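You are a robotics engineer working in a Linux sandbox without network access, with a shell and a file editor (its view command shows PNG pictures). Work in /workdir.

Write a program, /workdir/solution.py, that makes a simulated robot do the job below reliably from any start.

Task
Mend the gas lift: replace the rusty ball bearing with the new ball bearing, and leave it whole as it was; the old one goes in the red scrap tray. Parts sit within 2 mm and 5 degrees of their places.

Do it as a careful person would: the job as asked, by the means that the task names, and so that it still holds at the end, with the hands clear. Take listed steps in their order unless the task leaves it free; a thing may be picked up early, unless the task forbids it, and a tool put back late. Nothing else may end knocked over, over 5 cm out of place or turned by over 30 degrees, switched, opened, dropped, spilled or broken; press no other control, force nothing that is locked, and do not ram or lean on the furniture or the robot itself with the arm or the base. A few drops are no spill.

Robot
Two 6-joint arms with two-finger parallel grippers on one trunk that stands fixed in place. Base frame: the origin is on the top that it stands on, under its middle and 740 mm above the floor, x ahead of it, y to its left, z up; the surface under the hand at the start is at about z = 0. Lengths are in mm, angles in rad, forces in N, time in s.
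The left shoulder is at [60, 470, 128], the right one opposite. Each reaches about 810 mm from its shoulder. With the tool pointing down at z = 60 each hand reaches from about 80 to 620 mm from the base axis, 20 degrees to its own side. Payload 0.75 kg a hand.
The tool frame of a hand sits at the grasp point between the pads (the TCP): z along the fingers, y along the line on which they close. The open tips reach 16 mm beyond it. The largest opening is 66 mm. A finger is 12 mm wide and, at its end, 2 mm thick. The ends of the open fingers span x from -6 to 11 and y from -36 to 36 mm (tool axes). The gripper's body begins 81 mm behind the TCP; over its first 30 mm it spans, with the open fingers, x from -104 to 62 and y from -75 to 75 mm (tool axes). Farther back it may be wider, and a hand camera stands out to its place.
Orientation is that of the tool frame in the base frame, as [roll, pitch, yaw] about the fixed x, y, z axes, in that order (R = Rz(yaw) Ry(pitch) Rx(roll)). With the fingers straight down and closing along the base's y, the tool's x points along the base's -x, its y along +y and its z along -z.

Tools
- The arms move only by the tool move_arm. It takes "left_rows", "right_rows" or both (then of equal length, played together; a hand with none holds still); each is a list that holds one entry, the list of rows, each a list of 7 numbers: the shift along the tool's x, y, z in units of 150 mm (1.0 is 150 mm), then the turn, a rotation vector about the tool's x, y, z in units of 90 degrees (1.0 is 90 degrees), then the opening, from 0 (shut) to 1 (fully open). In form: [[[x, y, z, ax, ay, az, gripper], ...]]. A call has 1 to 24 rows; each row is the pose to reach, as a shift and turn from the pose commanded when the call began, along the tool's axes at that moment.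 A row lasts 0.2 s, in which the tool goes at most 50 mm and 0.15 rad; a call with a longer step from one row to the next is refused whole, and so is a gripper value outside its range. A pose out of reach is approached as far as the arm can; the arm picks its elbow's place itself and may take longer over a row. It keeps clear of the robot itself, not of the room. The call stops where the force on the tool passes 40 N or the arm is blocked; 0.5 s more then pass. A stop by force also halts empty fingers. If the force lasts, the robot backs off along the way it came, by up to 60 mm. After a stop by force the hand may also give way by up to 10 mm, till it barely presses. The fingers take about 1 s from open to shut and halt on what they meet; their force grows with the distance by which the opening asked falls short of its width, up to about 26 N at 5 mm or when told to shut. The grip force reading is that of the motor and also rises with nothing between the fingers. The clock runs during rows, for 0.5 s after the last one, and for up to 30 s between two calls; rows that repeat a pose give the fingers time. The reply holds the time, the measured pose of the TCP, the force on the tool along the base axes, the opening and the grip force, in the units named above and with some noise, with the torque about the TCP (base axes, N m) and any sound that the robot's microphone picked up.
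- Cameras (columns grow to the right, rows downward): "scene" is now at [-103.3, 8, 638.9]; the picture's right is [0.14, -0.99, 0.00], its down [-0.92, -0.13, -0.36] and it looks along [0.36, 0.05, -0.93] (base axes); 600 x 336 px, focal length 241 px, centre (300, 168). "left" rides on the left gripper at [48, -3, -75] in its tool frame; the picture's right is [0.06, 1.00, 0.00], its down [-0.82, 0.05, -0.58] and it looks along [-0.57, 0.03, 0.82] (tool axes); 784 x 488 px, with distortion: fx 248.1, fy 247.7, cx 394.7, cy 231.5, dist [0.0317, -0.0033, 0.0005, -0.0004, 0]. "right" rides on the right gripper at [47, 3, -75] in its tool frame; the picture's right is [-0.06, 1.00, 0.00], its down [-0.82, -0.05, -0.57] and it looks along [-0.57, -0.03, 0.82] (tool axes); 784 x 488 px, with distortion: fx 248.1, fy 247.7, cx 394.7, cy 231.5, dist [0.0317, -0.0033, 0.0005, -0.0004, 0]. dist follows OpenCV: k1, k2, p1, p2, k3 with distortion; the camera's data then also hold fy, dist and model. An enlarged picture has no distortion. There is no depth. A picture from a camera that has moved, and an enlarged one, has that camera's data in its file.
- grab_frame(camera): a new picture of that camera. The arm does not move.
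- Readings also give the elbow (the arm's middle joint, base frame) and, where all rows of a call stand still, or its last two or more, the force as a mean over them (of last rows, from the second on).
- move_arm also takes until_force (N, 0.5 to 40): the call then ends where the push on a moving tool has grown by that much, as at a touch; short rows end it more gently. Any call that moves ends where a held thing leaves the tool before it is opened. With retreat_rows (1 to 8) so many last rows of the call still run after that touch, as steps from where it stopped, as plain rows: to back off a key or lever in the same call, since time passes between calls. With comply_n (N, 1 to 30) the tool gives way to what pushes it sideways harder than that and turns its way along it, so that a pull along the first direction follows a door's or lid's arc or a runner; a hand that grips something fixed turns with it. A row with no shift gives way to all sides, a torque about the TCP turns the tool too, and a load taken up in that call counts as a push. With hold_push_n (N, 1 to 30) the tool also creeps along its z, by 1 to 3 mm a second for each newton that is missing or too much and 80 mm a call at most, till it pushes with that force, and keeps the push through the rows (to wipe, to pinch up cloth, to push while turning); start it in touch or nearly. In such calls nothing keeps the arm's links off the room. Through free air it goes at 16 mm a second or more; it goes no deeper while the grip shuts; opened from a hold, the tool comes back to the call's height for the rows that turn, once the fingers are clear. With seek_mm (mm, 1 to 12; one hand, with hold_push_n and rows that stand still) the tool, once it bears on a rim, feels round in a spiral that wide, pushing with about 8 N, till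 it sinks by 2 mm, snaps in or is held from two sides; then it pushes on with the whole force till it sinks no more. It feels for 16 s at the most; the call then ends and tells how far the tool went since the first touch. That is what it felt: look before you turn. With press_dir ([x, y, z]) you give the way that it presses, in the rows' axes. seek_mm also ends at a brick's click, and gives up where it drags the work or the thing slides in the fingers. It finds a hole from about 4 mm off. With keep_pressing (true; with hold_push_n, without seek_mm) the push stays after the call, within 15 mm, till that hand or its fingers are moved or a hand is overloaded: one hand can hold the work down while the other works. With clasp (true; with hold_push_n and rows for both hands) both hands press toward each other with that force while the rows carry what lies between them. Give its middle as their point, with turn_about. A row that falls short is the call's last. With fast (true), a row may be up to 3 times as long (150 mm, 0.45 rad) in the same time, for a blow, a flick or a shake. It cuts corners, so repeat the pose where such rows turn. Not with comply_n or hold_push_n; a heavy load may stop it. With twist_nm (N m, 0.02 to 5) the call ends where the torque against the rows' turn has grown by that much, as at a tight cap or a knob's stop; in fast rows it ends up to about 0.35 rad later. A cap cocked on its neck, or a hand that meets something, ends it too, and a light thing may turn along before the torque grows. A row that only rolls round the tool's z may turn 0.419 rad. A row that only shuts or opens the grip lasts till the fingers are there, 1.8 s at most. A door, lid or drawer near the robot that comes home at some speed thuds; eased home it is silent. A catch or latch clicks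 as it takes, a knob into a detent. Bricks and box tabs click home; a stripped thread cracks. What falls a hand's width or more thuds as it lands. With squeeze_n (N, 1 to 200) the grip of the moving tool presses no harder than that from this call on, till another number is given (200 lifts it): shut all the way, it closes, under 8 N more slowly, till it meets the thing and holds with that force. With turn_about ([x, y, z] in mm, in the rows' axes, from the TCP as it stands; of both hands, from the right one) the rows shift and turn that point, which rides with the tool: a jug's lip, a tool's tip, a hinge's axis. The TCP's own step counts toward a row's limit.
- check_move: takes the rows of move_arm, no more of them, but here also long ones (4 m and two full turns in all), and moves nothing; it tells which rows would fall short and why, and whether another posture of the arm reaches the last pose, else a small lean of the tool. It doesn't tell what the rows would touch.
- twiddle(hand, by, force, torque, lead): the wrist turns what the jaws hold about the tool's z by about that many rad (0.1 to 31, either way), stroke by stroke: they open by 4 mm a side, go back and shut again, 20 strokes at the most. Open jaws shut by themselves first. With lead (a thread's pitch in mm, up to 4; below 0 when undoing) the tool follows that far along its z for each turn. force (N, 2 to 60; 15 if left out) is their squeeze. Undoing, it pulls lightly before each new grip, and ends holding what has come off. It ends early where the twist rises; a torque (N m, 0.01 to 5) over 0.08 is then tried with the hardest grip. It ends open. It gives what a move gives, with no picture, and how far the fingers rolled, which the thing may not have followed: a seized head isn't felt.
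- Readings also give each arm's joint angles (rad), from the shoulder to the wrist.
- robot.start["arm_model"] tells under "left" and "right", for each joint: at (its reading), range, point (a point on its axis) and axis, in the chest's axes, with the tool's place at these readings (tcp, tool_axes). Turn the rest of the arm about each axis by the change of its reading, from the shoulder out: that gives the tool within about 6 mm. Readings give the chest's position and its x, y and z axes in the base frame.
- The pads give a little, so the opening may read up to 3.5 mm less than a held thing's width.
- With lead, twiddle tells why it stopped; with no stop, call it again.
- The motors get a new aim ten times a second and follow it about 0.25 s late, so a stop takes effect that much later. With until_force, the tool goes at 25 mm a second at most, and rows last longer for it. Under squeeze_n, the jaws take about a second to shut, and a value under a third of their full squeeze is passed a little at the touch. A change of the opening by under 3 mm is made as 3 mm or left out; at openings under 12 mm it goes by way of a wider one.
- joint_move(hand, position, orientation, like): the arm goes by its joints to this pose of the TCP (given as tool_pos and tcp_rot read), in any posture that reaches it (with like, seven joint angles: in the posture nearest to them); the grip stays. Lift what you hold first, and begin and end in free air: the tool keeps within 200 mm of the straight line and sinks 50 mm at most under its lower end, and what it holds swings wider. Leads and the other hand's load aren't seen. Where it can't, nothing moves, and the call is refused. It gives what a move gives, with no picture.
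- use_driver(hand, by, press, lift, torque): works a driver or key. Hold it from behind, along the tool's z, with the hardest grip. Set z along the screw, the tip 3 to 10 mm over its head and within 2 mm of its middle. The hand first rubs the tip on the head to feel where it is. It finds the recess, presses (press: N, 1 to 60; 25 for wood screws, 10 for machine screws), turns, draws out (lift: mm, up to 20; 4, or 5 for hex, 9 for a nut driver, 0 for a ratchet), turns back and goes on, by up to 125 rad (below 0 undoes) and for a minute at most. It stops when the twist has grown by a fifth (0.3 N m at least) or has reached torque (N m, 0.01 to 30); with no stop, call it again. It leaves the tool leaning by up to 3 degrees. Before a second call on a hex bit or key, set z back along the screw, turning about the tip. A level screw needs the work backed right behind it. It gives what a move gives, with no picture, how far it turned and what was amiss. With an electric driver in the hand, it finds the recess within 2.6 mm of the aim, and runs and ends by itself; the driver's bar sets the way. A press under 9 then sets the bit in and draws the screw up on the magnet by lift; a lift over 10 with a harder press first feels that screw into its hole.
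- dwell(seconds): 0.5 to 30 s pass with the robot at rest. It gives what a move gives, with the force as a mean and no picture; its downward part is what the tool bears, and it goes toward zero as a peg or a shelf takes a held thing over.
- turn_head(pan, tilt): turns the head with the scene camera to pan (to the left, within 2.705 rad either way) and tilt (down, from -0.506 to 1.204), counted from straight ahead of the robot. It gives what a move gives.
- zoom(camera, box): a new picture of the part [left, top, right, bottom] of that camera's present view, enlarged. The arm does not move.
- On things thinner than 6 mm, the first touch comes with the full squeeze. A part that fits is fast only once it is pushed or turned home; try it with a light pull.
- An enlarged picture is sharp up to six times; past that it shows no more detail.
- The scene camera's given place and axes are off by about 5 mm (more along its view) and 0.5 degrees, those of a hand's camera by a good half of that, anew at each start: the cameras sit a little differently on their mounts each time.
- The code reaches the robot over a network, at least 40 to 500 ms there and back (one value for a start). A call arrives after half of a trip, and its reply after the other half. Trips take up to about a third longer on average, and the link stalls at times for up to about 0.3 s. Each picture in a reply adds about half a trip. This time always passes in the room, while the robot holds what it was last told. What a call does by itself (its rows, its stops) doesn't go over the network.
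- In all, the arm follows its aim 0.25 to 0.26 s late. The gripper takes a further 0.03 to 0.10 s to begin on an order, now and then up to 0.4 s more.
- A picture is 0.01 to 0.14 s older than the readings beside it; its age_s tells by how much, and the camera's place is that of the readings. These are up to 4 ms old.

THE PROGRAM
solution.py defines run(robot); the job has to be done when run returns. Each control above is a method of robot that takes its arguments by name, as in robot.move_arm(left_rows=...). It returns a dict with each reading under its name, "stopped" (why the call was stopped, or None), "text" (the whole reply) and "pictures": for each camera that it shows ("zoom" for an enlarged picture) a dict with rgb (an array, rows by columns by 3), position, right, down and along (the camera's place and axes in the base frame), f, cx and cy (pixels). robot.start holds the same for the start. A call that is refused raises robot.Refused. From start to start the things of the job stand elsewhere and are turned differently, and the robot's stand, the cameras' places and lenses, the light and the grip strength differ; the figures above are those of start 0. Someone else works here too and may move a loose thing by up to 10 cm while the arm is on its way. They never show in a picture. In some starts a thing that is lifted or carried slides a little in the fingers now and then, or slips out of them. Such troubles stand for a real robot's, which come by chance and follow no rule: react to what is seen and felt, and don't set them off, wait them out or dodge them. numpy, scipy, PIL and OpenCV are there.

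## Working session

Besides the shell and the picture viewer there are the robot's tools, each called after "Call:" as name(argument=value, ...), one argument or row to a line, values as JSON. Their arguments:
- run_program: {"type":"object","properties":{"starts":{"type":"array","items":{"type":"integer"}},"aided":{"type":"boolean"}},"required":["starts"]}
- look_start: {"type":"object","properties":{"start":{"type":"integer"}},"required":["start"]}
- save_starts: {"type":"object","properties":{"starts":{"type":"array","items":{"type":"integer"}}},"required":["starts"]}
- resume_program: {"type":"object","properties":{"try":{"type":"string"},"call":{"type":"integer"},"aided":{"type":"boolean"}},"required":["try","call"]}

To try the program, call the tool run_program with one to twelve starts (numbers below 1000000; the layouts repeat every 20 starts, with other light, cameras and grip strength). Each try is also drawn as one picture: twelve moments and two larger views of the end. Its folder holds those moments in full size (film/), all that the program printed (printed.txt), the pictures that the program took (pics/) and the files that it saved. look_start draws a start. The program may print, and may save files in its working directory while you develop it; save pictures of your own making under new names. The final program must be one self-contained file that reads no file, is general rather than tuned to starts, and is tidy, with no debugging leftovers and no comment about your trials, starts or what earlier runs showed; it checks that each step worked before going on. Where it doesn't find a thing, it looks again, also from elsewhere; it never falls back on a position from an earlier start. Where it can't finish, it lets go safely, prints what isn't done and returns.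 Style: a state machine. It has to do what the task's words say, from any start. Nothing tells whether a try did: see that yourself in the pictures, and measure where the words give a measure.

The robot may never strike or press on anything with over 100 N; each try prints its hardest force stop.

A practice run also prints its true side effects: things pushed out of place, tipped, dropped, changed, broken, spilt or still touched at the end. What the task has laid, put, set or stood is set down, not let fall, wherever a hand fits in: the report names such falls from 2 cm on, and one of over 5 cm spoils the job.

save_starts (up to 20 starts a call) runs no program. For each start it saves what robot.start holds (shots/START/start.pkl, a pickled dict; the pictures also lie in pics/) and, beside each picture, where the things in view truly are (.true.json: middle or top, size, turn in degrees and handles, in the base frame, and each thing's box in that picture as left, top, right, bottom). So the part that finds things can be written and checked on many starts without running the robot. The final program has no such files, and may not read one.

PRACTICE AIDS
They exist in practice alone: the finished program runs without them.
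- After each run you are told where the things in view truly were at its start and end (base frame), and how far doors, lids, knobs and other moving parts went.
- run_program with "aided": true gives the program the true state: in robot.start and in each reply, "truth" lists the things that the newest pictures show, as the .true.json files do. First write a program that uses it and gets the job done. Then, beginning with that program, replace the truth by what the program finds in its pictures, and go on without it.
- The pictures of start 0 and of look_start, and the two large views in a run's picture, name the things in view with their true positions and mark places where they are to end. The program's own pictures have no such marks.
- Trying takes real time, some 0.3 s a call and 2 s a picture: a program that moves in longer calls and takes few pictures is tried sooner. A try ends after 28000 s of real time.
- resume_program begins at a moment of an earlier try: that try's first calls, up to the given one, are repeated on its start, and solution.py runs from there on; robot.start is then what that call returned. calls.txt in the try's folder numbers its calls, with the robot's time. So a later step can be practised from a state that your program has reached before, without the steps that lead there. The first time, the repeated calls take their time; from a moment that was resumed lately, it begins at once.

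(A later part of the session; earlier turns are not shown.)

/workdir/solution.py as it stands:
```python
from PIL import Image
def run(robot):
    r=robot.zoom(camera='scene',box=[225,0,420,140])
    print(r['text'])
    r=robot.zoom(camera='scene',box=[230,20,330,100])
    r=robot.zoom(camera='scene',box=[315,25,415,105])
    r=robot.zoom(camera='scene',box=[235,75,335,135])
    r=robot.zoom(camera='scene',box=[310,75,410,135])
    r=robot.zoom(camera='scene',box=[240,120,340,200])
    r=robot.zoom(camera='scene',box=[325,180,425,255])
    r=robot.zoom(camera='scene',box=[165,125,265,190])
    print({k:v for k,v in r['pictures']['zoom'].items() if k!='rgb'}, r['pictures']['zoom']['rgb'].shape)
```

View /workdir/m3.png

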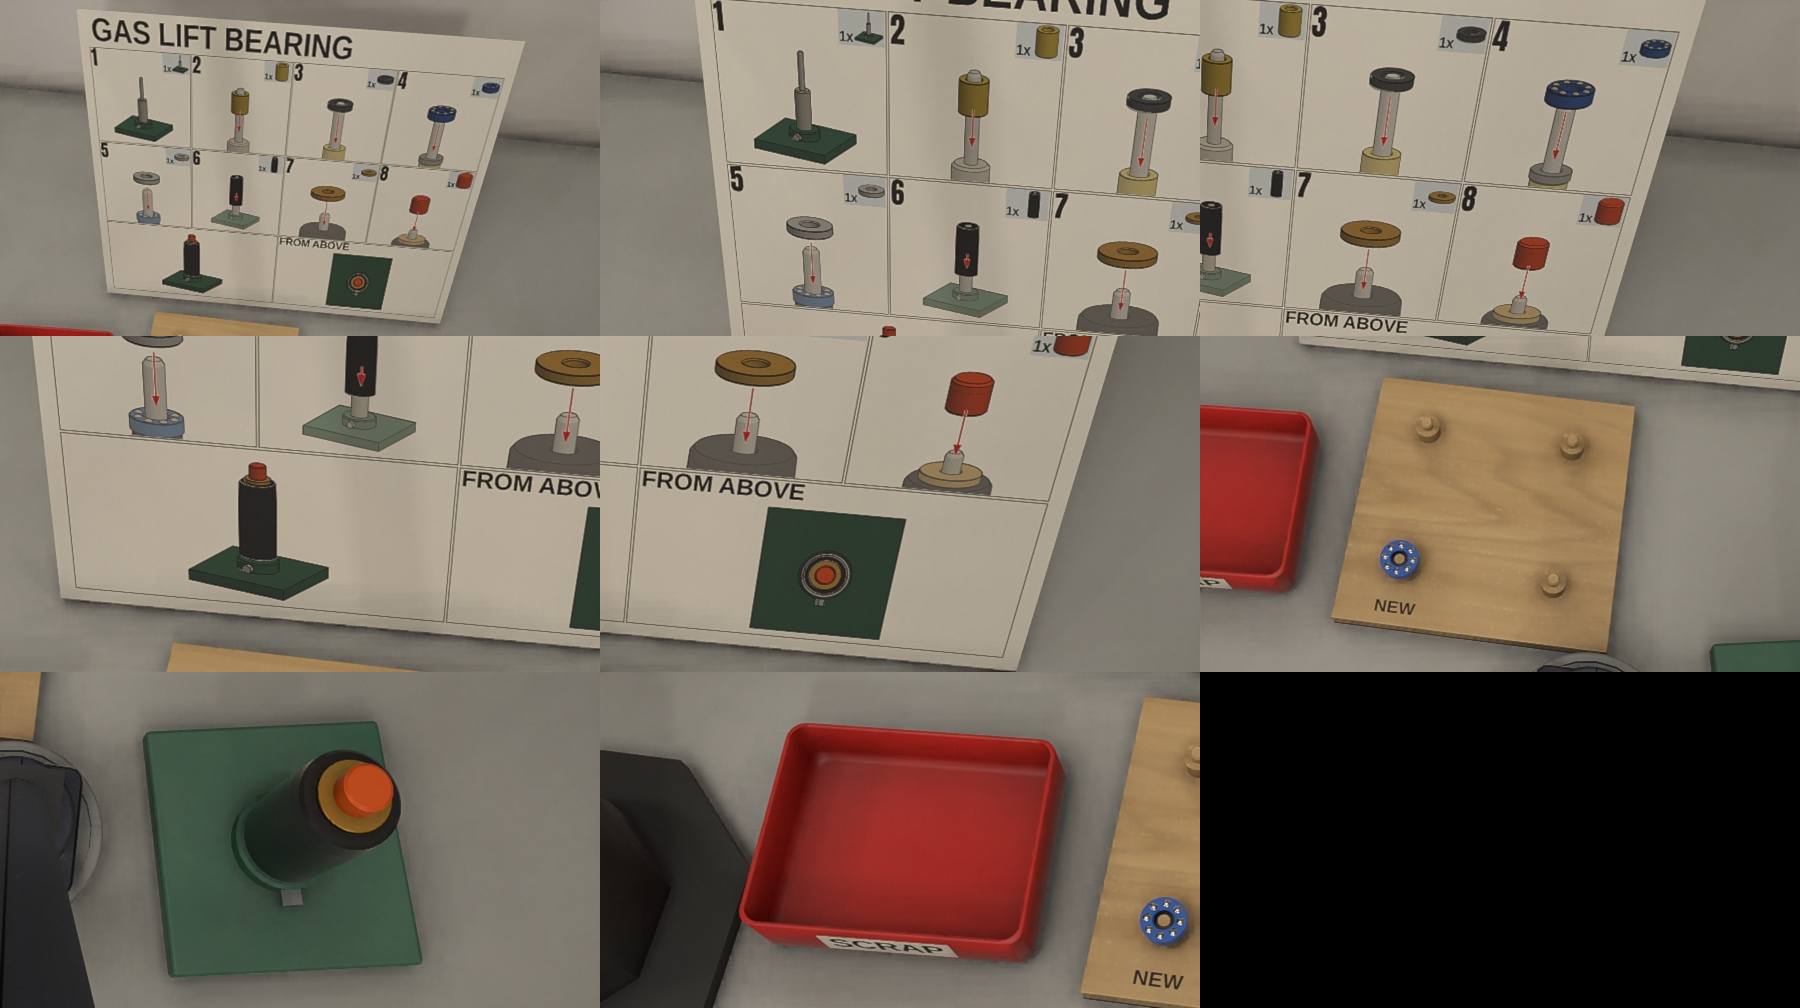

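View /workdir/m1.png

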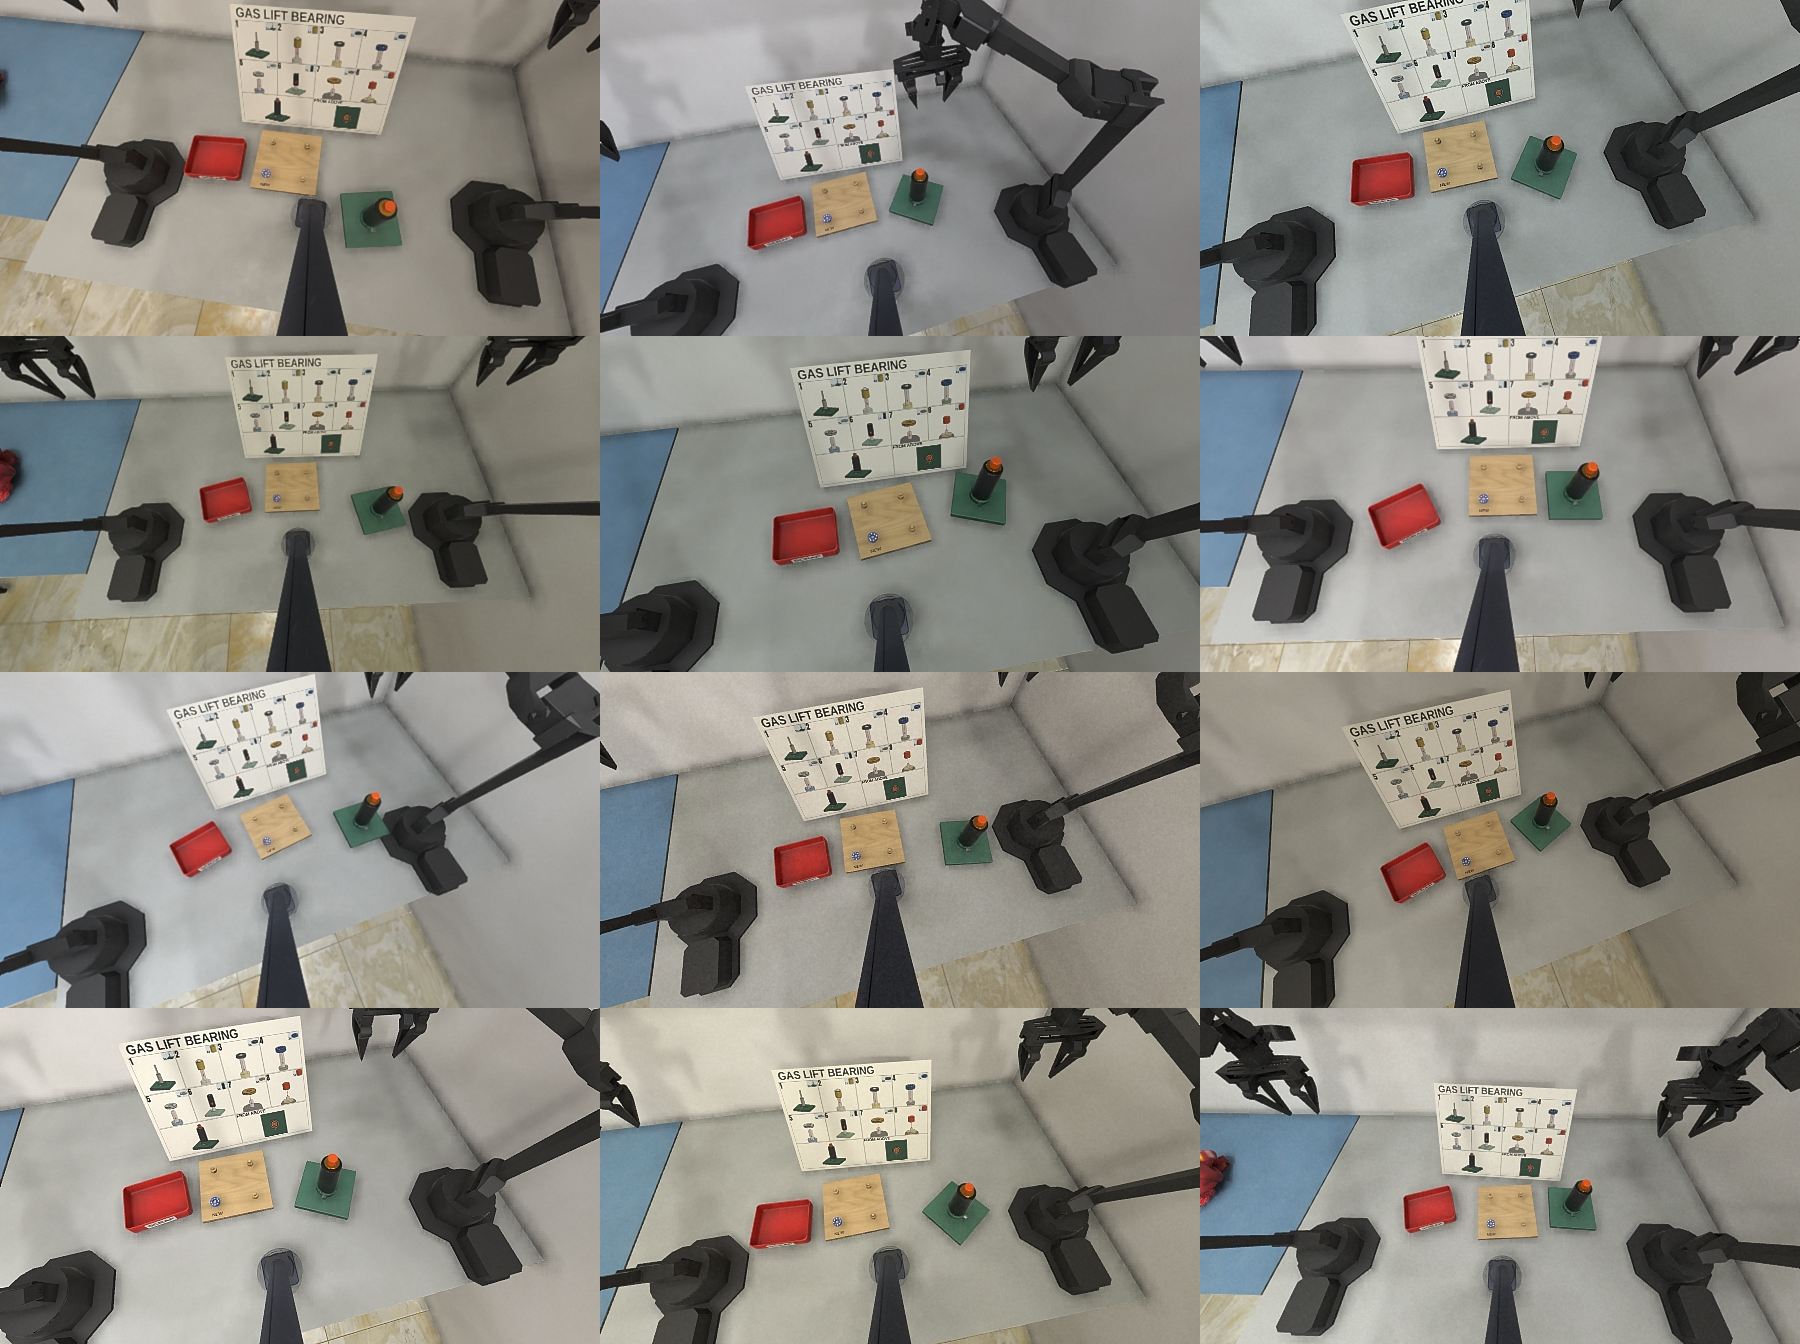

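View /workdir/runs/003_start0/film.png

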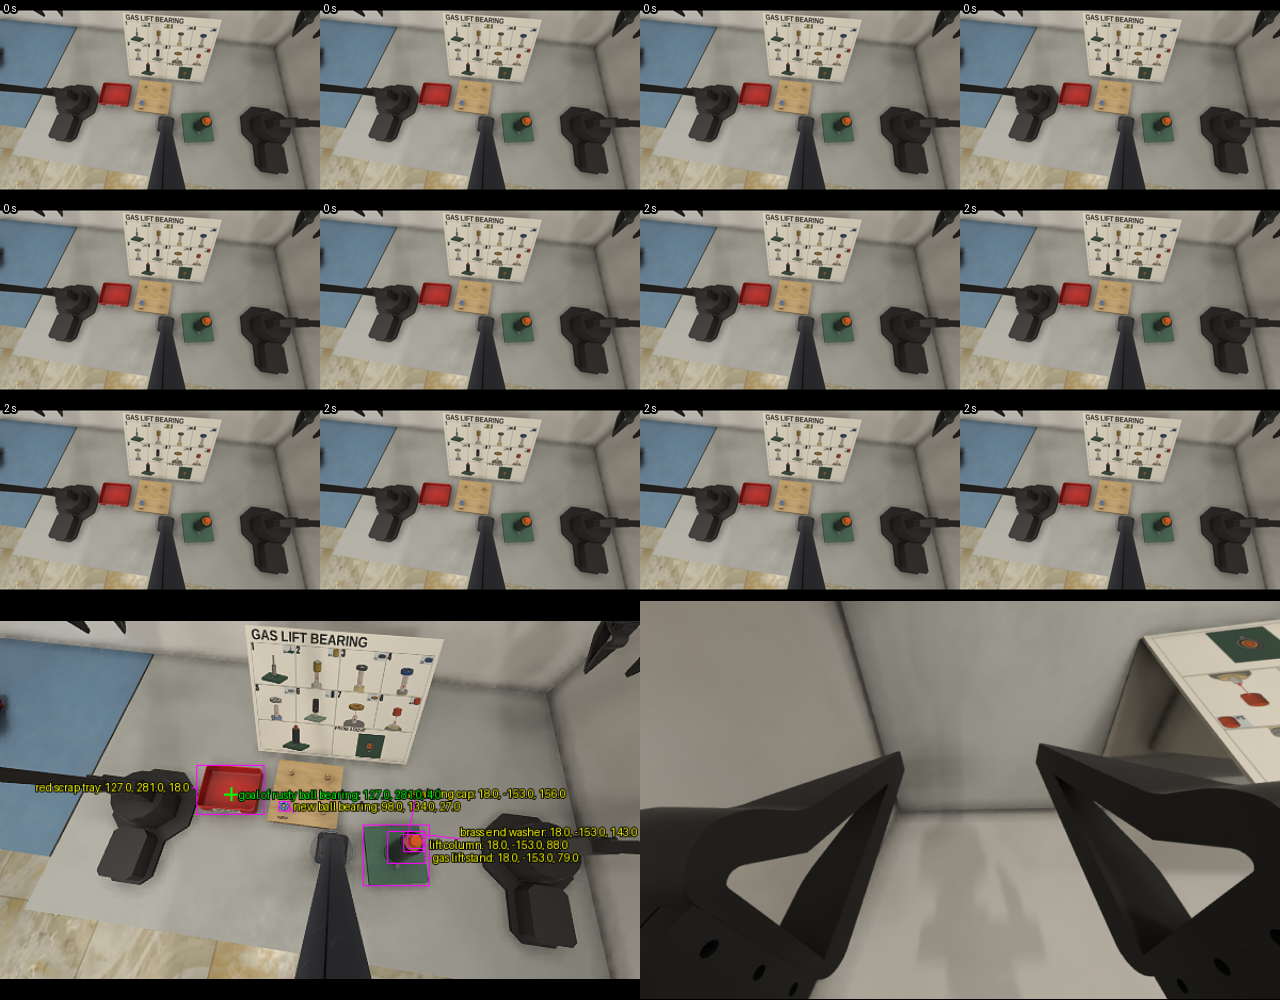

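```bash
mkdir -p /workdir/dev; cd /workdir; cat > dev/base0.py <<'E'
import numpy as np, time, pickle, os
from scipy.spatial.transform import Rotation as Rot
np.set_printoptions(precision=2,suppress=True,linewidth=200)
def down(yaw,tilt=0.0):
    # yaw: heading of the camera's look direction in the base frame
    return Rot.from_euler('z',yaw).as_matrix()@Rot.from_euler('y',-tilt).as_matrix()@np.diag([-1.,1,-1])
class H:
    def __init__(s,robot,name):
        s.robot=robot; s.n=name; s.r=robot.start; s.g=1.0
        s.cp=s.p.copy(); s.cR=s.R.copy()
    @property
    def p(s): return np.array(s.r[s.n+'_tool_pos'])
    @property
    def R(s): return Rot.from_euler('xyz',s.r[s.n+'_tcp_rot']).as_matrix()
    def go(s,p,R=None,g=None,step=30,hold=0,**kw):
        R=s.cR if R is None else R
        if g is not None: s.g=g
        d=s.cR.T@(np.array(p,float)-s.cp); w=Rot.from_matrix(s.cR.T@R).as_rotvec()
        n=int(max(1,np.ceil(np.linalg.norm(d)/step),np.ceil(np.linalg.norm(w)/0.13)))
        n=min(n,24-hold)
        rows=[list(d*k/n/150)+list(w*k/n/(np.pi/2))+[s.g] for k in range(1,n+1)]
        rows+=[rows[-1]]*hold
        t=time.time()
        s.r=s.robot.move_arm(**{s.n+'_rows':[rows]},**kw)
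        s.cp=np.array(p,float); s.cR=R
        print('go',s.cp,'-> err',s.p-s.cp,np.degrees(Rot.from_matrix(s.R@R.T).as_rotvec()),'F',s.r[s.n+'_force'],'open',s.r[s.n+'_opening'],s.r['stopped'],'t',s.r['t'],'real %.1f'%(time.time()-t),list(s.r['pictures']))
        return s.r
def thing(r,name):
    for t in r['truth']:
        if t['name']==name: return t
E
cat dev/base0.py > solution.py; cat >> solution.py <<'E'
def run(robot):
    print(os.getcwd(), os.listdir('.'))
    print(robot.start['truth'])
    h=H(robot,'right')
    c=np.array([162.,-215,0])
    yaw=np.arctan2(c[1]+470,c[0]-60)
    r=h.go(c+[0,0,280],down(yaw))
    print(r['text']); print({k:v for k,v in r.items() if k not in('pictures','text')})
    for z in (230,200,180):
        r=h.go(c+[0,0,z])
    t=time.time(); r=robot.zoom(camera='right',box=[300,150,500,275]); print(time.time()-t, r['text'], r.keys())
    t=time.time(); r=robot.grab_frame(camera='right'); print(time.time()-t, r['text'], r.keys())
    t=time.time(); r=robot.dwell(seconds=1); print(time.time()-t, r['text'], r.keys())
    for k in range(8):
        h.go(h.cp+[1,0,0])
    for k in range(8):
        h.go(h.cp+[-1,0,0])
E
```

```text
(no output)
```

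Call:
run_program(
  starts=[5],
  aided=true,
)

```text
start 5: the program ran to its end; ended at 21 s after 23 calls; force stops 0; side effects: none; picture: runs/004_start5/film.png
truly, at the start (base frame, mm): gas lift stand middle [162.0, -215.0, 79.0], turned -91.0 degrees; new ball bearing middle [148.0, 26.0, 27.0], turned -90.0 degrees; lift column middle [162.0, -215.0, 88.0], turned -91.0 degrees; brass end washer middle [162.0, -215.0, 143.0], turned -91.0 degrees; retaining cap middle [162.0, -215.0, 156.0], turned -91.0 degrees; scrap tray top [109.0, 229.0, 4.0], turned -63.0 degrees; red scrap tray middle [109.0, 229.0, 18.0], turned -63.0 degrees
truly, at the end (base frame, mm): gas lift stand middle [162.0, -215.0, 79.0], turned -91.0 degrees; new ball bearing middle [148.0, 26.0, 27.0], turned -90.0 degrees; lift column middle [162.0, -215.0, 88.0], turned -91.0 degrees; brass end washer middle [162.0, -215.0, 143.0], turned -91.0 degrees; retaining cap middle [162.0, -215.0, 156.0], turned -91.0 degrees; scrap tray top [109.0, 229.0, 4.0], turned -63.0 degrees; bearing board middle [198.0, -24.0, 14.0], turned -90.0 degrees; gas lift leaflet middle [414.0, -45.0, 133.0], turned -90.0 degrees; red scrap tray middle [109.0, 229.0, 18.0], turned -63.0 degrees
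7]
right_elbow: [52.9, -489.1, 433.1]
chest position: [-0.1, 0.0, 127.9]
chest axes: [[1.0, 0.0, 0.0], [0.0, 1.0, 0.0], [0.0, 0.0, 1.0]]
head pan, tilt: [-0.024, 1.201] dict_keys(['stopped', 'text', 't', 'left_tool_pos', 'left_tcp_rot', 'left_force', 'left_mean force', 'left_moment', 'left_opening', 'left_grasp_force', 'left_joint angles', 'left_elbow', 'right_tool_pos', 'right_tcp_rot', 'right_force', 'right_mean force', 'right_moment', 'right_opening', 'right_grasp_force', 'right_joint angles', 'right_elbow', 'chest position', 'chest axes', 'head pan, tilt', 'truth', 'pictures'])
go [ 163. -215.  180.] -> err [1.3 0.7 1.4] [-0.23 -0.56 -0.33] F [0.3, 0.7, 1.0] open 66.0 None t 8.2 real 0.6 []
go [ 164. -215.  180.] -> err [0.3 0.6 1.3] [-0.33 -0.52 -0.33] F [-0.4, 0.3, 1.2] open 66.0 None t 9.0 real 0.6 []
go [ 165. -215.  180.] -> err [-0.7  0.7  1.1] [-0.28 -0.54 -0.1 ] F [-0.3, 1.0, 1.7] open 66.0 None t 9.8 real 0.5 []
go [ 166. -215.  180.] -> err [-0.6  0.2  0.9] [-0.33 -0.52  0.02] F [-0.5, 0.8, 1.9] open 66.0 None t 10.6 real 0.6 []
go [ 167. -215.  180.] -> err [-0.8  0.1  0.7] [-0.33 -0.52  0.02] F [-1.4, -0.8, 0.1] open 66.0 None t 11.4 real 0.7 []
go [ 168. -215.  180.] -> err [-0.8 -0.3  0.4] [-0.33 -0.52  0.02] F [-0.9, -0.9, 1.1] open 66.0 None t 12.2 real 0.4 []
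go [ 169. -215.  180.] -> err [-1.2 -0.6  0.3] [-0.38 -0.5   0.02] F [-1.5, -0.6, 0.9] open 66.0 None t 13.0 real 0.5 []
go [ 170. -215.  180.] -> err [-1.7 -0.6 -0.3] [-0.49 -0.46  0.02] F [-1.5, -1.2, 0.1] open 66.0 None t 13.8 real 0.4 []
go [ 169. -215.  180.] -> err [ 0.  -1.1 -0.4] [-0.49 -0.46  0.02] F [-0.8, 0.1, 1.1] open 66.0 None t 14.6 real 0.4 []
go [ 168. -215.  180.] -> err [ 1.1 -0.8 -0.4] [-0.44 -0.48  0.02] F [-0.1, -0.1, 1.0] open 66.0 None t 15.5 real 0.6 []
go [ 167. -215.  180.] -> err [ 2.1 -0.9 -0.5] [-0.49 -0.46  0.02] F [0.6, 0.7, -0.1] open 66.0 None t 16.4 real 0.6 []
go [ 166. -215.  180.] -> err [ 2.6 -0.7 -0.6] [-0.49 -0.46  0.08] F [1.5, -0.3, 1.3] open 66.0 None t 17.2 real 0.7 []
go [ 165. -215.  180.] -> err [ 2.4 -0.3 -0.6] [-0.49 -0.46  0.08] F [1.1, 1.6, 1.1] open 66.0 None t 18.1 real 0.6 []
go [ 164. -215.  180.] -> err [ 2.3  0.3 -0.9] [-0.49 -0.46  0.08] F [1.9, 1.5, 1.3] open 66.0 None t 18.9 real 0.6 []
go [ 163. -215.  180.] -> err [ 3.1  0.2 -1. ] [-0.49 -0.46  0.08] F [1.7, 2.4, 1.3] open 66.0 None t 19.7 real 0.4 []
go [ 162. -215.  180.] -> err [ 3.   0.6 -1. ] [-0.49 -0.46  0.08] F [1.3, 2.3, 1.6] open 66.0 None t 20.5 real 0.5 []
```

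```bash
cd /workdir; cut -c1-900 runs/004_start5/printed.txt | head -90; ls runs/004_start5 runs/004_start5/pics
```

```text
/workdir/runs/004_start5 ['.link', 'solution.py', 'printed.txt', 'pics']
[{'name': 'gas lift stand', 'centre': [162.0, -215.0, 79.0], 'size': [140.0, 140.0, 158.0], 'yaw': -91.0, 'tilt': 0, 'foot_top_z': [0.0, 158.0]}, {'name': 'new ball bearing', 'centre': [148.0, 26.0, 27.0], 'size': [24.0, 24.0, 9.0], 'yaw': -90.0, 'tilt': 0, 'foot_top_z': [22.0, 31.0]}, {'name': 'lift column', 'centre': [162.0, -215.0, 88.0], 'size': [48.0, 48.0, 105.0], 'yaw': -91.0, 'tilt': 0, 'foot_top_z': [35.0, 141.0]}, {'name': 'brass end washer', 'centre': [162.0, -215.0, 143.0], 'size': [33.0, 33.0, 5.0], 'yaw': -91.0, 'tilt': 0, 'foot_top_z': [141.0, 146.0]}, {'name': 'retaining cap', 'centre': [162.0, -215.0, 156.0], 'size': [21.0, 21.0, 18.0], 'yaw': -91.0, 'tilt': 0, 'foot_top_z': [147.0, 165.0]}, {'name': 'scrap tray', 'top': [109.0, 229.0, 4.0], 'size': [144.0, 114.0], 'yaw': -63.0}, {'name': 'red scrap tray', 'centre': [109.0, 229.0, 18.0], 'size': [150.0, 120.0, 35.0], 'ya
go [ 162. -215.  280.] -> err [ 0.  -2.8 -3.6] [-0.99 -0.   -0.78] F [-0.6, -2.6, -3.5] open 66.0 None t 2.6 real 1.4 []
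t: 2.6
left_tool_pos: [300.0, 471.6, 323.6]
left_tcp_rot: [3.142, -0.019, -3.14]
left_force: [0.3, 0.6, 0.9]
left_moment: [0.01, 0.06, -0.02]
left_opening: 66.0
left_grasp_force: 0.0
left_joint angles: [-0.007, -0.333, 0.0, 1.592, 0.0, 1.902, -0.005]
left_elbow: [17.9, 470.0, 430.9]
right_tool_pos: [162.0, -217.8, 276.4]
right_tcp_rot: [-3.135, -0.016, -1.965]
right_force: [-0.6, -2.6, -3.5]
right_moment: [-0.07, 0.04, -0.08]
right_opening: 66.0
right_grasp_force: 0.0
right_joint angles: [1.192, -0.267, 0.0, 1.695, -0.007, 1.73, 0.014]
right_elbow: [52.1, -490.1, 433.2]
right joints allow a turn about the tool's z of: [2.967, -2.967]
chest position: [-0.1, 0.0, 127.9]
chest axes: [[1.0, 0.0, 0.0], [0.0, 1.0, 0.0], [0.0, 0.0, 1.0]]
head pan, tilt: [-0.024, 1.201]
{'stopped': None, 't': 2.6, 'left_tool_pos': [300.0, 471.6, 323.6], 'left_tcp_rot': [3.142, -0.019, -3.14], 'left_force': [0.3, 0.6, 0.9], 'left_moment': [0.01, 0.06, -0.02], 'left_opening': 66.0, 'left_grasp_force': 0.0, 'left_joint angles': [-0.007, -0.333, 0.0, 1.592, 0.0, 1.902, -0.005], 'left_elbow': [17.9, 470.0, 430.9], 'right_tool_pos': [162.0, -217.8, 276.4], 'right_tcp_rot': [-3.135, -0.016, -1.965], 'right_force': [-0.6, -2.6, -3.5], 'right_moment': [-0.07, 0.04, -0.08], 'right_opening': 66.0, 'right_grasp_force': 0.0, 'right_joint angles': [1.192, -0.267, 0.0, 1.695, -0.007, 1.73, 0.014], 'right_elbow': [52.1, -490.1, 433.2], "right joints allow a turn about the tool's z of": [2.967, -2.967], 'chest position': [-0.1, 0.0, 127.9], 'chest axes': [[1.0, 0.0, 0.0], [0.0, 1.0, 0.0], [0.0, 0.0, 1.0]], 'head pan, tilt': [-0.024, 1.201], 'truth': [{'name': 'gas lift stand', 'centre':
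go [ 162. -215.  230.] -> err [2.  2.3 2.5] [-0.32 -0.34 -0.61] F [0.9, 1.1, 2.2] open 66.0 None t 3.6 real 0.6 []
go [ 162. -215.  200.] -> err [1.6 0.8 2. ] [-0.32 -0.34 -0.38] F [-0.4, 1.0, 2.4] open 66.0 None t 4.5 real 0.5 []
go [ 162. -215.  180.] -> err [2.2 0.3 3. ] [-0.23 -0.56 -0.33] F [1.0, -0.3, 1.4] open 66.0 None t 5.3 real 0.4 []
1.4734103679656982 3.91 times; it has an f, cx and cy of its own dict_keys(['stopped', 'text', '3.91 times; it has an f, cx and cy of its own', 'truth', 'pictures'])
0.9610691070556641 taken dict_keys(['stopped', 'text', 'taken', 'truth', 'pictures'])
1.0520894527435303 t: 7.4
left_tool_pos: [300.0, 471.7, 323.6]
left_tcp_rot: [3.142, -0.019, -3.14]
left_force: [1.8, -0.8, 1.8]
left_mean force: [0.54, -0.12, 0.68]
left_moment: [0.0, 0.06, 0.01]
left_opening: 66.0
left_grasp_force: 0.1
left_joint angles: [-0.007, -0.333, 0.0, 1.592, 0.0, 1.902, -0.005]
left_elbow: [17.9, 470.0, 430.9]
right_tool_pos: [164.2, -214.9, 182.5]
right_tcp_rot: [-3.131, 0.0, -1.957]
right_force: [1.0, 0.5, 1.2]
right_mean force: [-0.01, 0.35, 2.02]
right_moment: [-0.05, 0.03, -0.04]
right_opening: 66.0
right_grasp_force: 0.0
right_joint angles: [1.19, -0.262, 0.0, 2.004, -0.01, 1.401, 0.007]
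right_elbow: [52.9, -489.1, 433.1]
chest position: [-0.1, 0.0, 127.9]
chest axes: [[1.0, 0.0, 0.0], [0.0, 1.0, 0.0], [0.0, 0.0, 1.0]]
head pan, tilt: [-0.024, 1.201] dict_keys(['stopped', 'text', 't', 'left_tool_pos', 'left_tcp_rot', 'left_force', 'left_mean force', 'left_moment', 'left_opening', 'left_grasp_force', 'left_joint angles', 'left_elbow', 'right_tool_pos', 'right_tcp_rot', 'right_force', 'right_mean force', 'right_moment', 'right_opening', 'right_grasp_force', 'right_joint angles', 'right_elbow', 'chest position', 'chest axes', 'head pan, tilt', 'truth', 'pictures'])
go [ 163. -215.  180.] -> err [1.3 0.7 1.4] [-0.23 -0.56 -0.33] F [0.3, 0.7, 1.0] open 66.0 None t 8.2 real 0.6 []
go [ 164. -215.  180.] -> err [0.3 0.6 1.3] [-0.33 -0.52 -0.33] F [-0.4, 0.3, 1.2] open 66.0 None t 9.0 real 0.6 []
go [ 165. -215.  180.] -> err [-0.7  0.7  1.1] [-0.28 -0.54 -0.1 ] F [-0.3, 1.0, 1.7] open 66.0 None t 9.8 real 0.5 []
go [ 166. -215.  180.] -> err [-0.6  0.2  0.9] [-0.33 -0.52  0.02] F [-0.5, 0.8, 1.9] open 66.0 None t 10.6 real 0.6 []
go [ 167. -215.  180.] -> err [-0.8  0.1  0.7] [-0.33 -0.52  0.02] F [-1.4, -0.8, 0.1] open 66.0 None t 11.4 real 0.7 []
go [ 168. -215.  180.] -> err [-0.8 -0.3  0.4] [-0.33 -0.52  0.02] F [-0.9, -0.9, 1.1] open 66.0 None t 12.2 real 0.4 []
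go [ 169. -215.  180.] -> err [-1.2 -0.6  0.3] [-0.38 -0.5   0.02] F [-1.5, -0.6, 0.9] open 66.0 None t 13.0 real 0.5 []
go [ 170. -215.  180.] -> err [-1.7 -0.6 -0.3] [-0.49 -0.46  0.02] F [-1.5, -1.2, 0.1] open 66.0 None t 13.8 real 0.4 []
go [ 169. -215.  180.] -> err [ 0.  -1.1 -0.4] [-0.49 -0.46  0.02] F [-0.8, 0.1, 1.1] open 66.0 None t 14.6 real 0.4 []
go [ 168. -215.  180.] -> err [ 1.1 -0.8 -0.4] [-0.44 -0.48  0.02] F [-0.1, -0.1, 1.0] open 66.0 None t 15.5 real 0.6 []
go [ 167. -215.  180.] -> err [ 2.1 -0.9 -0.5] [-0.49 -0.46  0.02] F [0.6, 0.7, -0.1] open 66.0 None t 16.4 real 0.6 []
go [ 166. -215.  180.] -> err [ 2.6 -0.7 -0.6] [-0.49 -0.46  0.08] F [1.5, -0.3, 1.3] open 66.0 None t 17.2 real 0.7 []
go [ 165. -215.  180.] -> err [ 2.4 -0.3 -0.6] [-0.49 -0.46  0.08] F [1.1, 1.6, 1.1] open 66.0 None t 18.1 real 0.6 []
go [ 164. -215.  180.] -> err [ 2.3  0.3 -0.9] [-0.49 -0.46  0.08] F [1.9, 1.5, 1.3] open 66.0 None t 18.9 real 0.6 []
go [ 163. -215.  180.] -> err [ 3.1  0.2 -1. ] [-0.49 -0.46  0.08] F [1.7, 2.4, 1.3] open 66.0 None t 19.7 real 0.4 []
go [ 162. -215.  180.] -> err [ 3.   0.6 -1. ] [-0.49 -0.46  0.08] F [1.3, 2.3, 1.6] open 66.0 None t 20.5 real 0.5 []
runs/004_start5:
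calls.txt
film
film.png
pics
printed.txt
solution.py

runs/004_start5/pics:
000_left.json
000_left.png
000_right.json
000_right.png
000_scene.json
000_scene.png
006_zoom.json
006_zoom.png
007_right.json
007_right.png
```

View /workdir/runs/004_start5/pics/007_right.png

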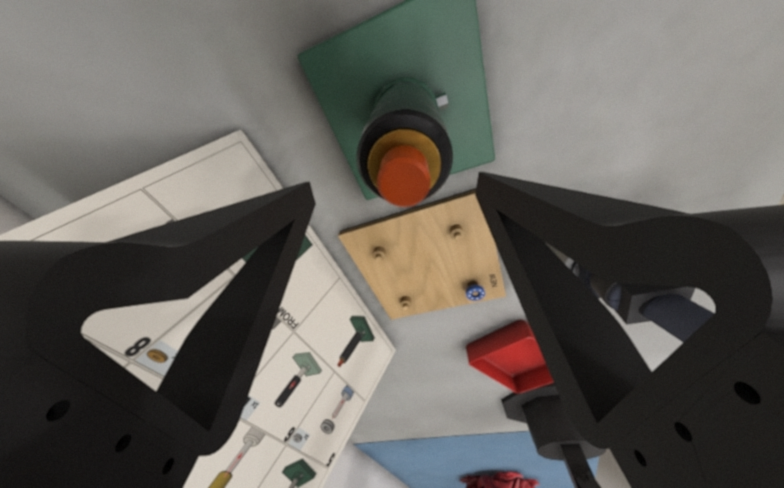

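View /workdir/runs/004_start5/pics/006_zoom.png

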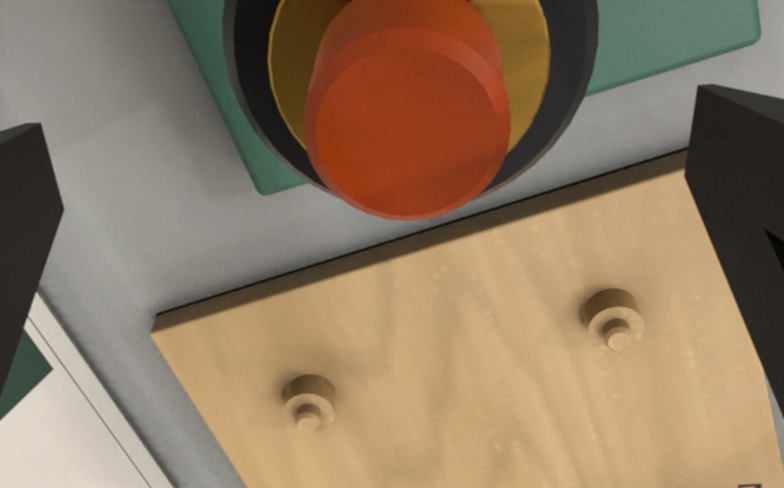

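```bash
cd /workdir; cat runs/004_start5/pics/00[67]*.json
```

```text
{"position": [143.1, -257.7, 257.9], "right": [-0.9017, 0.4322, -0.0091], "down": [0.3485, 0.7392, 0.5762], "along": [0.2558, 0.5164, -0.8173], "f": 970.1, "cx": 371.3, "cy": 318.2, "age_s": 0.04}{"position": [143.1, -257.7, 257.8], "right": [-0.9017, 0.4321, -0.0091], "down": [0.3485, 0.7393, 0.5761], "along": [0.2557, 0.5163, -0.8173], "f": 248.1, "cx": 394.7, "cy": 231.5, "fy": 247.7, "dist": [0.0317, -0.0033, 0.0005, -0.0004, 0], "model": "radial", "age_s": 0.028}
```

```bash
cd /workdir; cat > dev/pnp0.py <<'E'
import numpy as np, json, cv2
from scipy.spatial.transform import Rotation as Rot
from scipy.optimize import least_squares
np.set_printoptions(precision=2,suppress=True)
c=json.load(open('runs/004_start5/pics/007_right.json'))
R0=np.array([c['right'],c['down'],c['along']]).T; t0=np.array(c['position'])
K=np.array([[c['f'],0,c['cx']],[0,c['fy'],c['cy']],[0,0,1]])
def proj(P,R,t):
    X=(np.atleast_2d(P)-t)@R
    return cv2.projectPoints(X,np.zeros(3),np.zeros(3),K,np.array(c['dist']))[0][:,0]
def sq(cx,cy,yaw,h,z):
    a=np.radians(yaw);M=np.array([[np.cos(a),-np.sin(a)],[np.sin(a),np.cos(a)]])
    return np.c_[np.array([[h,h],[h,-h],[-h,-h],[-h,h]])@M.T+[cx,cy],[z]*4]
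P=np.r_[sq(162,-215,-91,70,10),sq(198,-24,-90,90,10),[[162,-215,165],[148,26,31]]]
print(np.c_[P,proj(P,R0,t0)])
obs={3:(366,199),2:(494,159),0:(299,57),4:(339,235),5:(476,192),7:(388,320),8:(404,181),9:(475,292)}
def f(x):
    R=Rot.from_rotvec(x[:3]).as_matrix()@R0
    Q=P.copy(); Q[:4,2]=x[6]; Q[4:8,2]=x[7]
    return (proj(Q[list(obs)],R,t0+x[3:6])-np.array(list(obs.values()))).ravel()
s=least_squares(f,np.r_[np.zeros(6),10,10]); print(np.degrees(s.x[:3]),s.x[3:],s.fun)
R=Rot.from_rotvec(s.x[:3]).as_matrix()
tcp=np.array([164.2,-214.9,182.5]); print(t0+s.x[3:6]+R@(tcp-t0)-tcp)
E
python3 dev/pnp0.py
```

```text
[[ 230.77 -286.21   10.    287.68   71.85]
 [  90.79 -283.77   10.    450.08  -30.04]
 [  93.23 -143.79   10.    491.59  155.36]
 [ 233.21 -146.23   10.    367.66  206.16]
 [ 288.   -114.     10.    342.18  242.56]
 [ 108.   -114.     10.    484.04  186.21]
 [ 108.     66.     10.    515.24  289.95]
 [ 288.     66.     10.    401.71  321.48]
 [ 162.   -215.    165.    400.14  194.57]
 [ 148.     26.     31.    484.76  291.95]]
[-0.88 -1.11  4.85] [ 4.27  1.91  8.24 11.94 12.84] [-0.07  0.67 -2.71  1.11 -0.28  0.88 -1.99 -0.5   5.64 -1.83  1.09 -1.28
  0.14 -0.31 -2.08  1.12]
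[2.08 2.44 7.97]
```

```bash
cd /workdir; cat dev/base0.py > solution.py; cat >> solution.py <<'E'
def fine(h,p,n=3):
    for i in range(n):
        e=np.array(p)-h.p
        if np.abs(e).max()<0.6: break
        h.go(h.cp+e)
def tr(robot):
    r=robot.grab_frame(camera='right')
    for t in r['truth']:
        if 'centre' in t and 'tray' not in t['name'] and 'leaf' not in t['name']: print('   ',t)
def run(robot):
    h=H(robot,'right')
    c=np.array([162.,-215,0])
    yaw=np.arctan2(c[1]+470,c[0]-60)
    r=h.go(c+[0,0,280],down(yaw))
    o=np.array([-2,-2.4,-4])
    h.go(c+o+[0,0,200],g=0.6,hold=3)
    h.go(c+o+[0,0,166]); fine(h,c+o+[0,0,167])
    robot.zoom(camera='right',box=[300,110,500,235])
    robot.zoom(camera='scene',box=[350,110,430,170])
    h.go(h.cp,g=0.0)
    robot.zoom(camera='right',box=[300,110,500,235])
    for k in range(6): h.go(h.cp+[0,0,5])
    tr(robot)
    h.go(h.cp+[0,0,30])
    robot.zoom(camera='right',box=[300,60,500,235])
    tr(robot)
    b=np.array([198,-24,0.])
    h.go(b+[0,0,220],down(np.arctan2(b[1]+470,b[0]-60)))
    h.go(b+[0,0,50]); tr(robot)
    h.go(b+[0,0,15],until_force=6,step=5); tr(robot)
    h.cp=h.p.copy()
    h.go(h.cp,g=0.6); tr(robot)
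    h.go(h.cp+[0,0,200])
    h.go(c+o+[0,0,220],down(yaw),g=1)
    h.go(c+o+[0,0,175]); 
    robot.zoom(camera='right',box=[320,90,480,190])
    h.go(c+o+[0,0,135]); fine(h,c+o+[0,0,135])
    tr(robot)
    h.go(h.cp,g=0.0)
    tr(robot)
    for k in range(5): h.go(h.cp+[0,0,30]); tr(robot)
    robot.zoom(camera='scene',box=[350,110,450,190])
E
```

```text
(no output)
```

Call:
run_program(
  starts=[5],
  aided=true,
)

```text
start 5: the program ran to its end; ended at 39 s after 49 calls; force stops 0; side effects: lift column is still touched; picture: runs/005_start5/film.png
truly, at the start (base frame, mm): gas lift stand middle [162.0, -215.0, 79.0], turned -91.0 degrees; new ball bearing middle [148.0, 26.0, 27.0], turned -90.0 degrees; lift column middle [162.0, -215.0, 88.0], turned -91.0 degrees; brass end washer middle [162.0, -215.0, 143.0], turned -91.0 degrees; retaining cap middle [162.0, -215.0, 156.0], turned -91.0 degrees; scrap tray top [109.0, 229.0, 4.0], turned -63.0 degrees; red scrap tray middle [109.0, 229.0, 18.0], turned -63.0 degrees
truly, at the end (base frame, mm): gas lift stand middle [162.0, -215.0, 79.0], turned -91.0 degrees; rod bumper middle [162.0, -216.0, 107.0], turned -91.0 degrees; dark race washer middle [162.0, -216.0, 120.0], turned -91.0 degrees; new ball bearing middle [148.0, 26.0, 27.0], turned -90.0 degrees; bright race washer middle [163.0, -215.0, 134.0], turned -91.0 degrees; lift column middle [162.0, -216.0, 232.0], turned -91.0 degrees; brass end washer middle [160.0, -219.0, 287.0], turned -91.0 degrees; retaining cap middle [202.0, -21.0, 21.0], turned -86.0 degrees; rusty ball bearing middle [163.0, -216.0, 127.0], turned -91.0 degrees; scrap tray top [109.0, 229.0, 4.0], turned -63.0 degrees; bearing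 board middle [198.0, -24.0, 14.0], turned -90.0 degrees; gas lift leaflet middle [414.0, -45.0, 133.0], turned -90.0 degrees; red scrap tray middle [109.0, 229.0, 18.0], turned -63.0 degrees
0], 'yaw': -86.0, 'tilt': 0, 'foot_top_z': [12.0, 30.0]}
    {'name': 'bearing board', 'centre': [198.0, -24.0, 14.0], 'size': [180.0, 180.0, 28.0], 'yaw': -90.0, 'tilt': 0, 'foot_top_z': [0.0, 28.0]}
go [ 162.1 -218.6  244.1] -> err [-3.3 -0.6 -3.7] [-1.63 -0.06 -0.09] F [0.8, -0.9, -6.6] open 49.8 None t 37.6 real 1.5 []
    {'name': 'gas lift stand', 'centre': [162.0, -215.0, 79.0], 'size': [140.0, 140.0, 158.0], 'yaw': -91.0, 'tilt': 0, 'foot_top_z': [0.0, 158.0]}
    {'name': 'new ball bearing', 'centre': [148.0, 26.0, 27.0], 'size': [24.0, 24.0, 9.0], 'yaw': -90.0, 'tilt': 0, 'foot_top_z': [22.0, 31.0]}
    {'name': 'bright race washer', 'centre': [163.0, -215.0, 134.0], 'size': [26.0, 26.0, 5.0], 'yaw': -91.0, 'tilt': 0, 'foot_top_z': [132.0, 137.0]}
    {'name': 'lift column', 'centre': [163.0, -217.0, 199.0], 'size': [48.0, 48.0, 105.0], 'yaw': -91.0, 'tilt': 3, 'foot_top_z': [145.0, 254.0]}
    {'name': 'brass end washer', 'centre': [161.0, -219.0, 254.0], 'size': [33.0, 33.0, 5.0], 'yaw': -91.0, 'tilt': 3, 'foot_top_z': [251.0, 258.0]}
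    {'name': 'retaining cap', 'centre': [202.0, -21.0, 21.0], 'size': [21.0, 21.0, 18.0], 'yaw': -86.0, 'tilt': 0, 'foot_top_z': [12.0, 30.0]}
    {'name': 'bearing board', 'centre': [198.0, -24.0, 14.0], 'size': [180.0, 180.0, 28.0], 'yaw': -90.0, 'tilt': 0, 'foot_top_z': [0.0, 28.0]}
go [ 162.1 -218.6  274.1] -> err [-4.3 -0.9 -0.7] [-1.23 -0.29  0.02] F [-1.2, -2.5, -6.1] open 49.8 None t 38.8 real 1.3 []
    {'name': 'gas lift stand', 'centre': [162.0, -215.0, 79.0], 'size': [140.0, 140.0, 158.0], 'yaw': -91.0, 'tilt': 0, 'foot_top_z': [0.0, 158.0]}
    {'name': 'new ball bearing', 'centre': [148.0, 26.0, 27.0], 'size': [24.0, 24.0, 9.0], 'yaw': -90.0, 'tilt': 0, 'foot_top_z': [22.0, 31.0]}
    {'name': 'bright race washer', 'centre': [163.0, -215.0, 134.0], 'size': [26.0, 26.0, 5.0], 'yaw': -91.0, 'tilt': 0, 'foot_top_z': [132.0, 137.0]}
    {'name': 'lift column', 'centre': [162.0, -216.0, 232.0], 'size': [48.0, 48.0, 105.0], 'yaw': -91.0, 'tilt': 4, 'foot_top_z': [177.0, 287.0]}
    {'name': 'brass end washer', 'centre': [160.0, -219.0, 287.0], 'size': [33.0, 33.0, 5.0], 'yaw': -91.0, 'tilt': 4, 'foot_top_z': [283.0, 291.0]}
    {'name': 'retaining cap', 'centre': [202.0, -21.0, 21.0], 'size': [21.0, 21.0, 18.0], 'yaw': -86.0, 'tilt': 0, 'foot_top_z': [12.0, 30.0]}
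    {'name': 'bearing board', 'centre': [198.0, -24.0, 14.0], 'size': [180.0, 180.0, 28.0], 'yaw': -90.0, 'tilt': 0, 'foot_top_z': [0.0, 28.0]}
```

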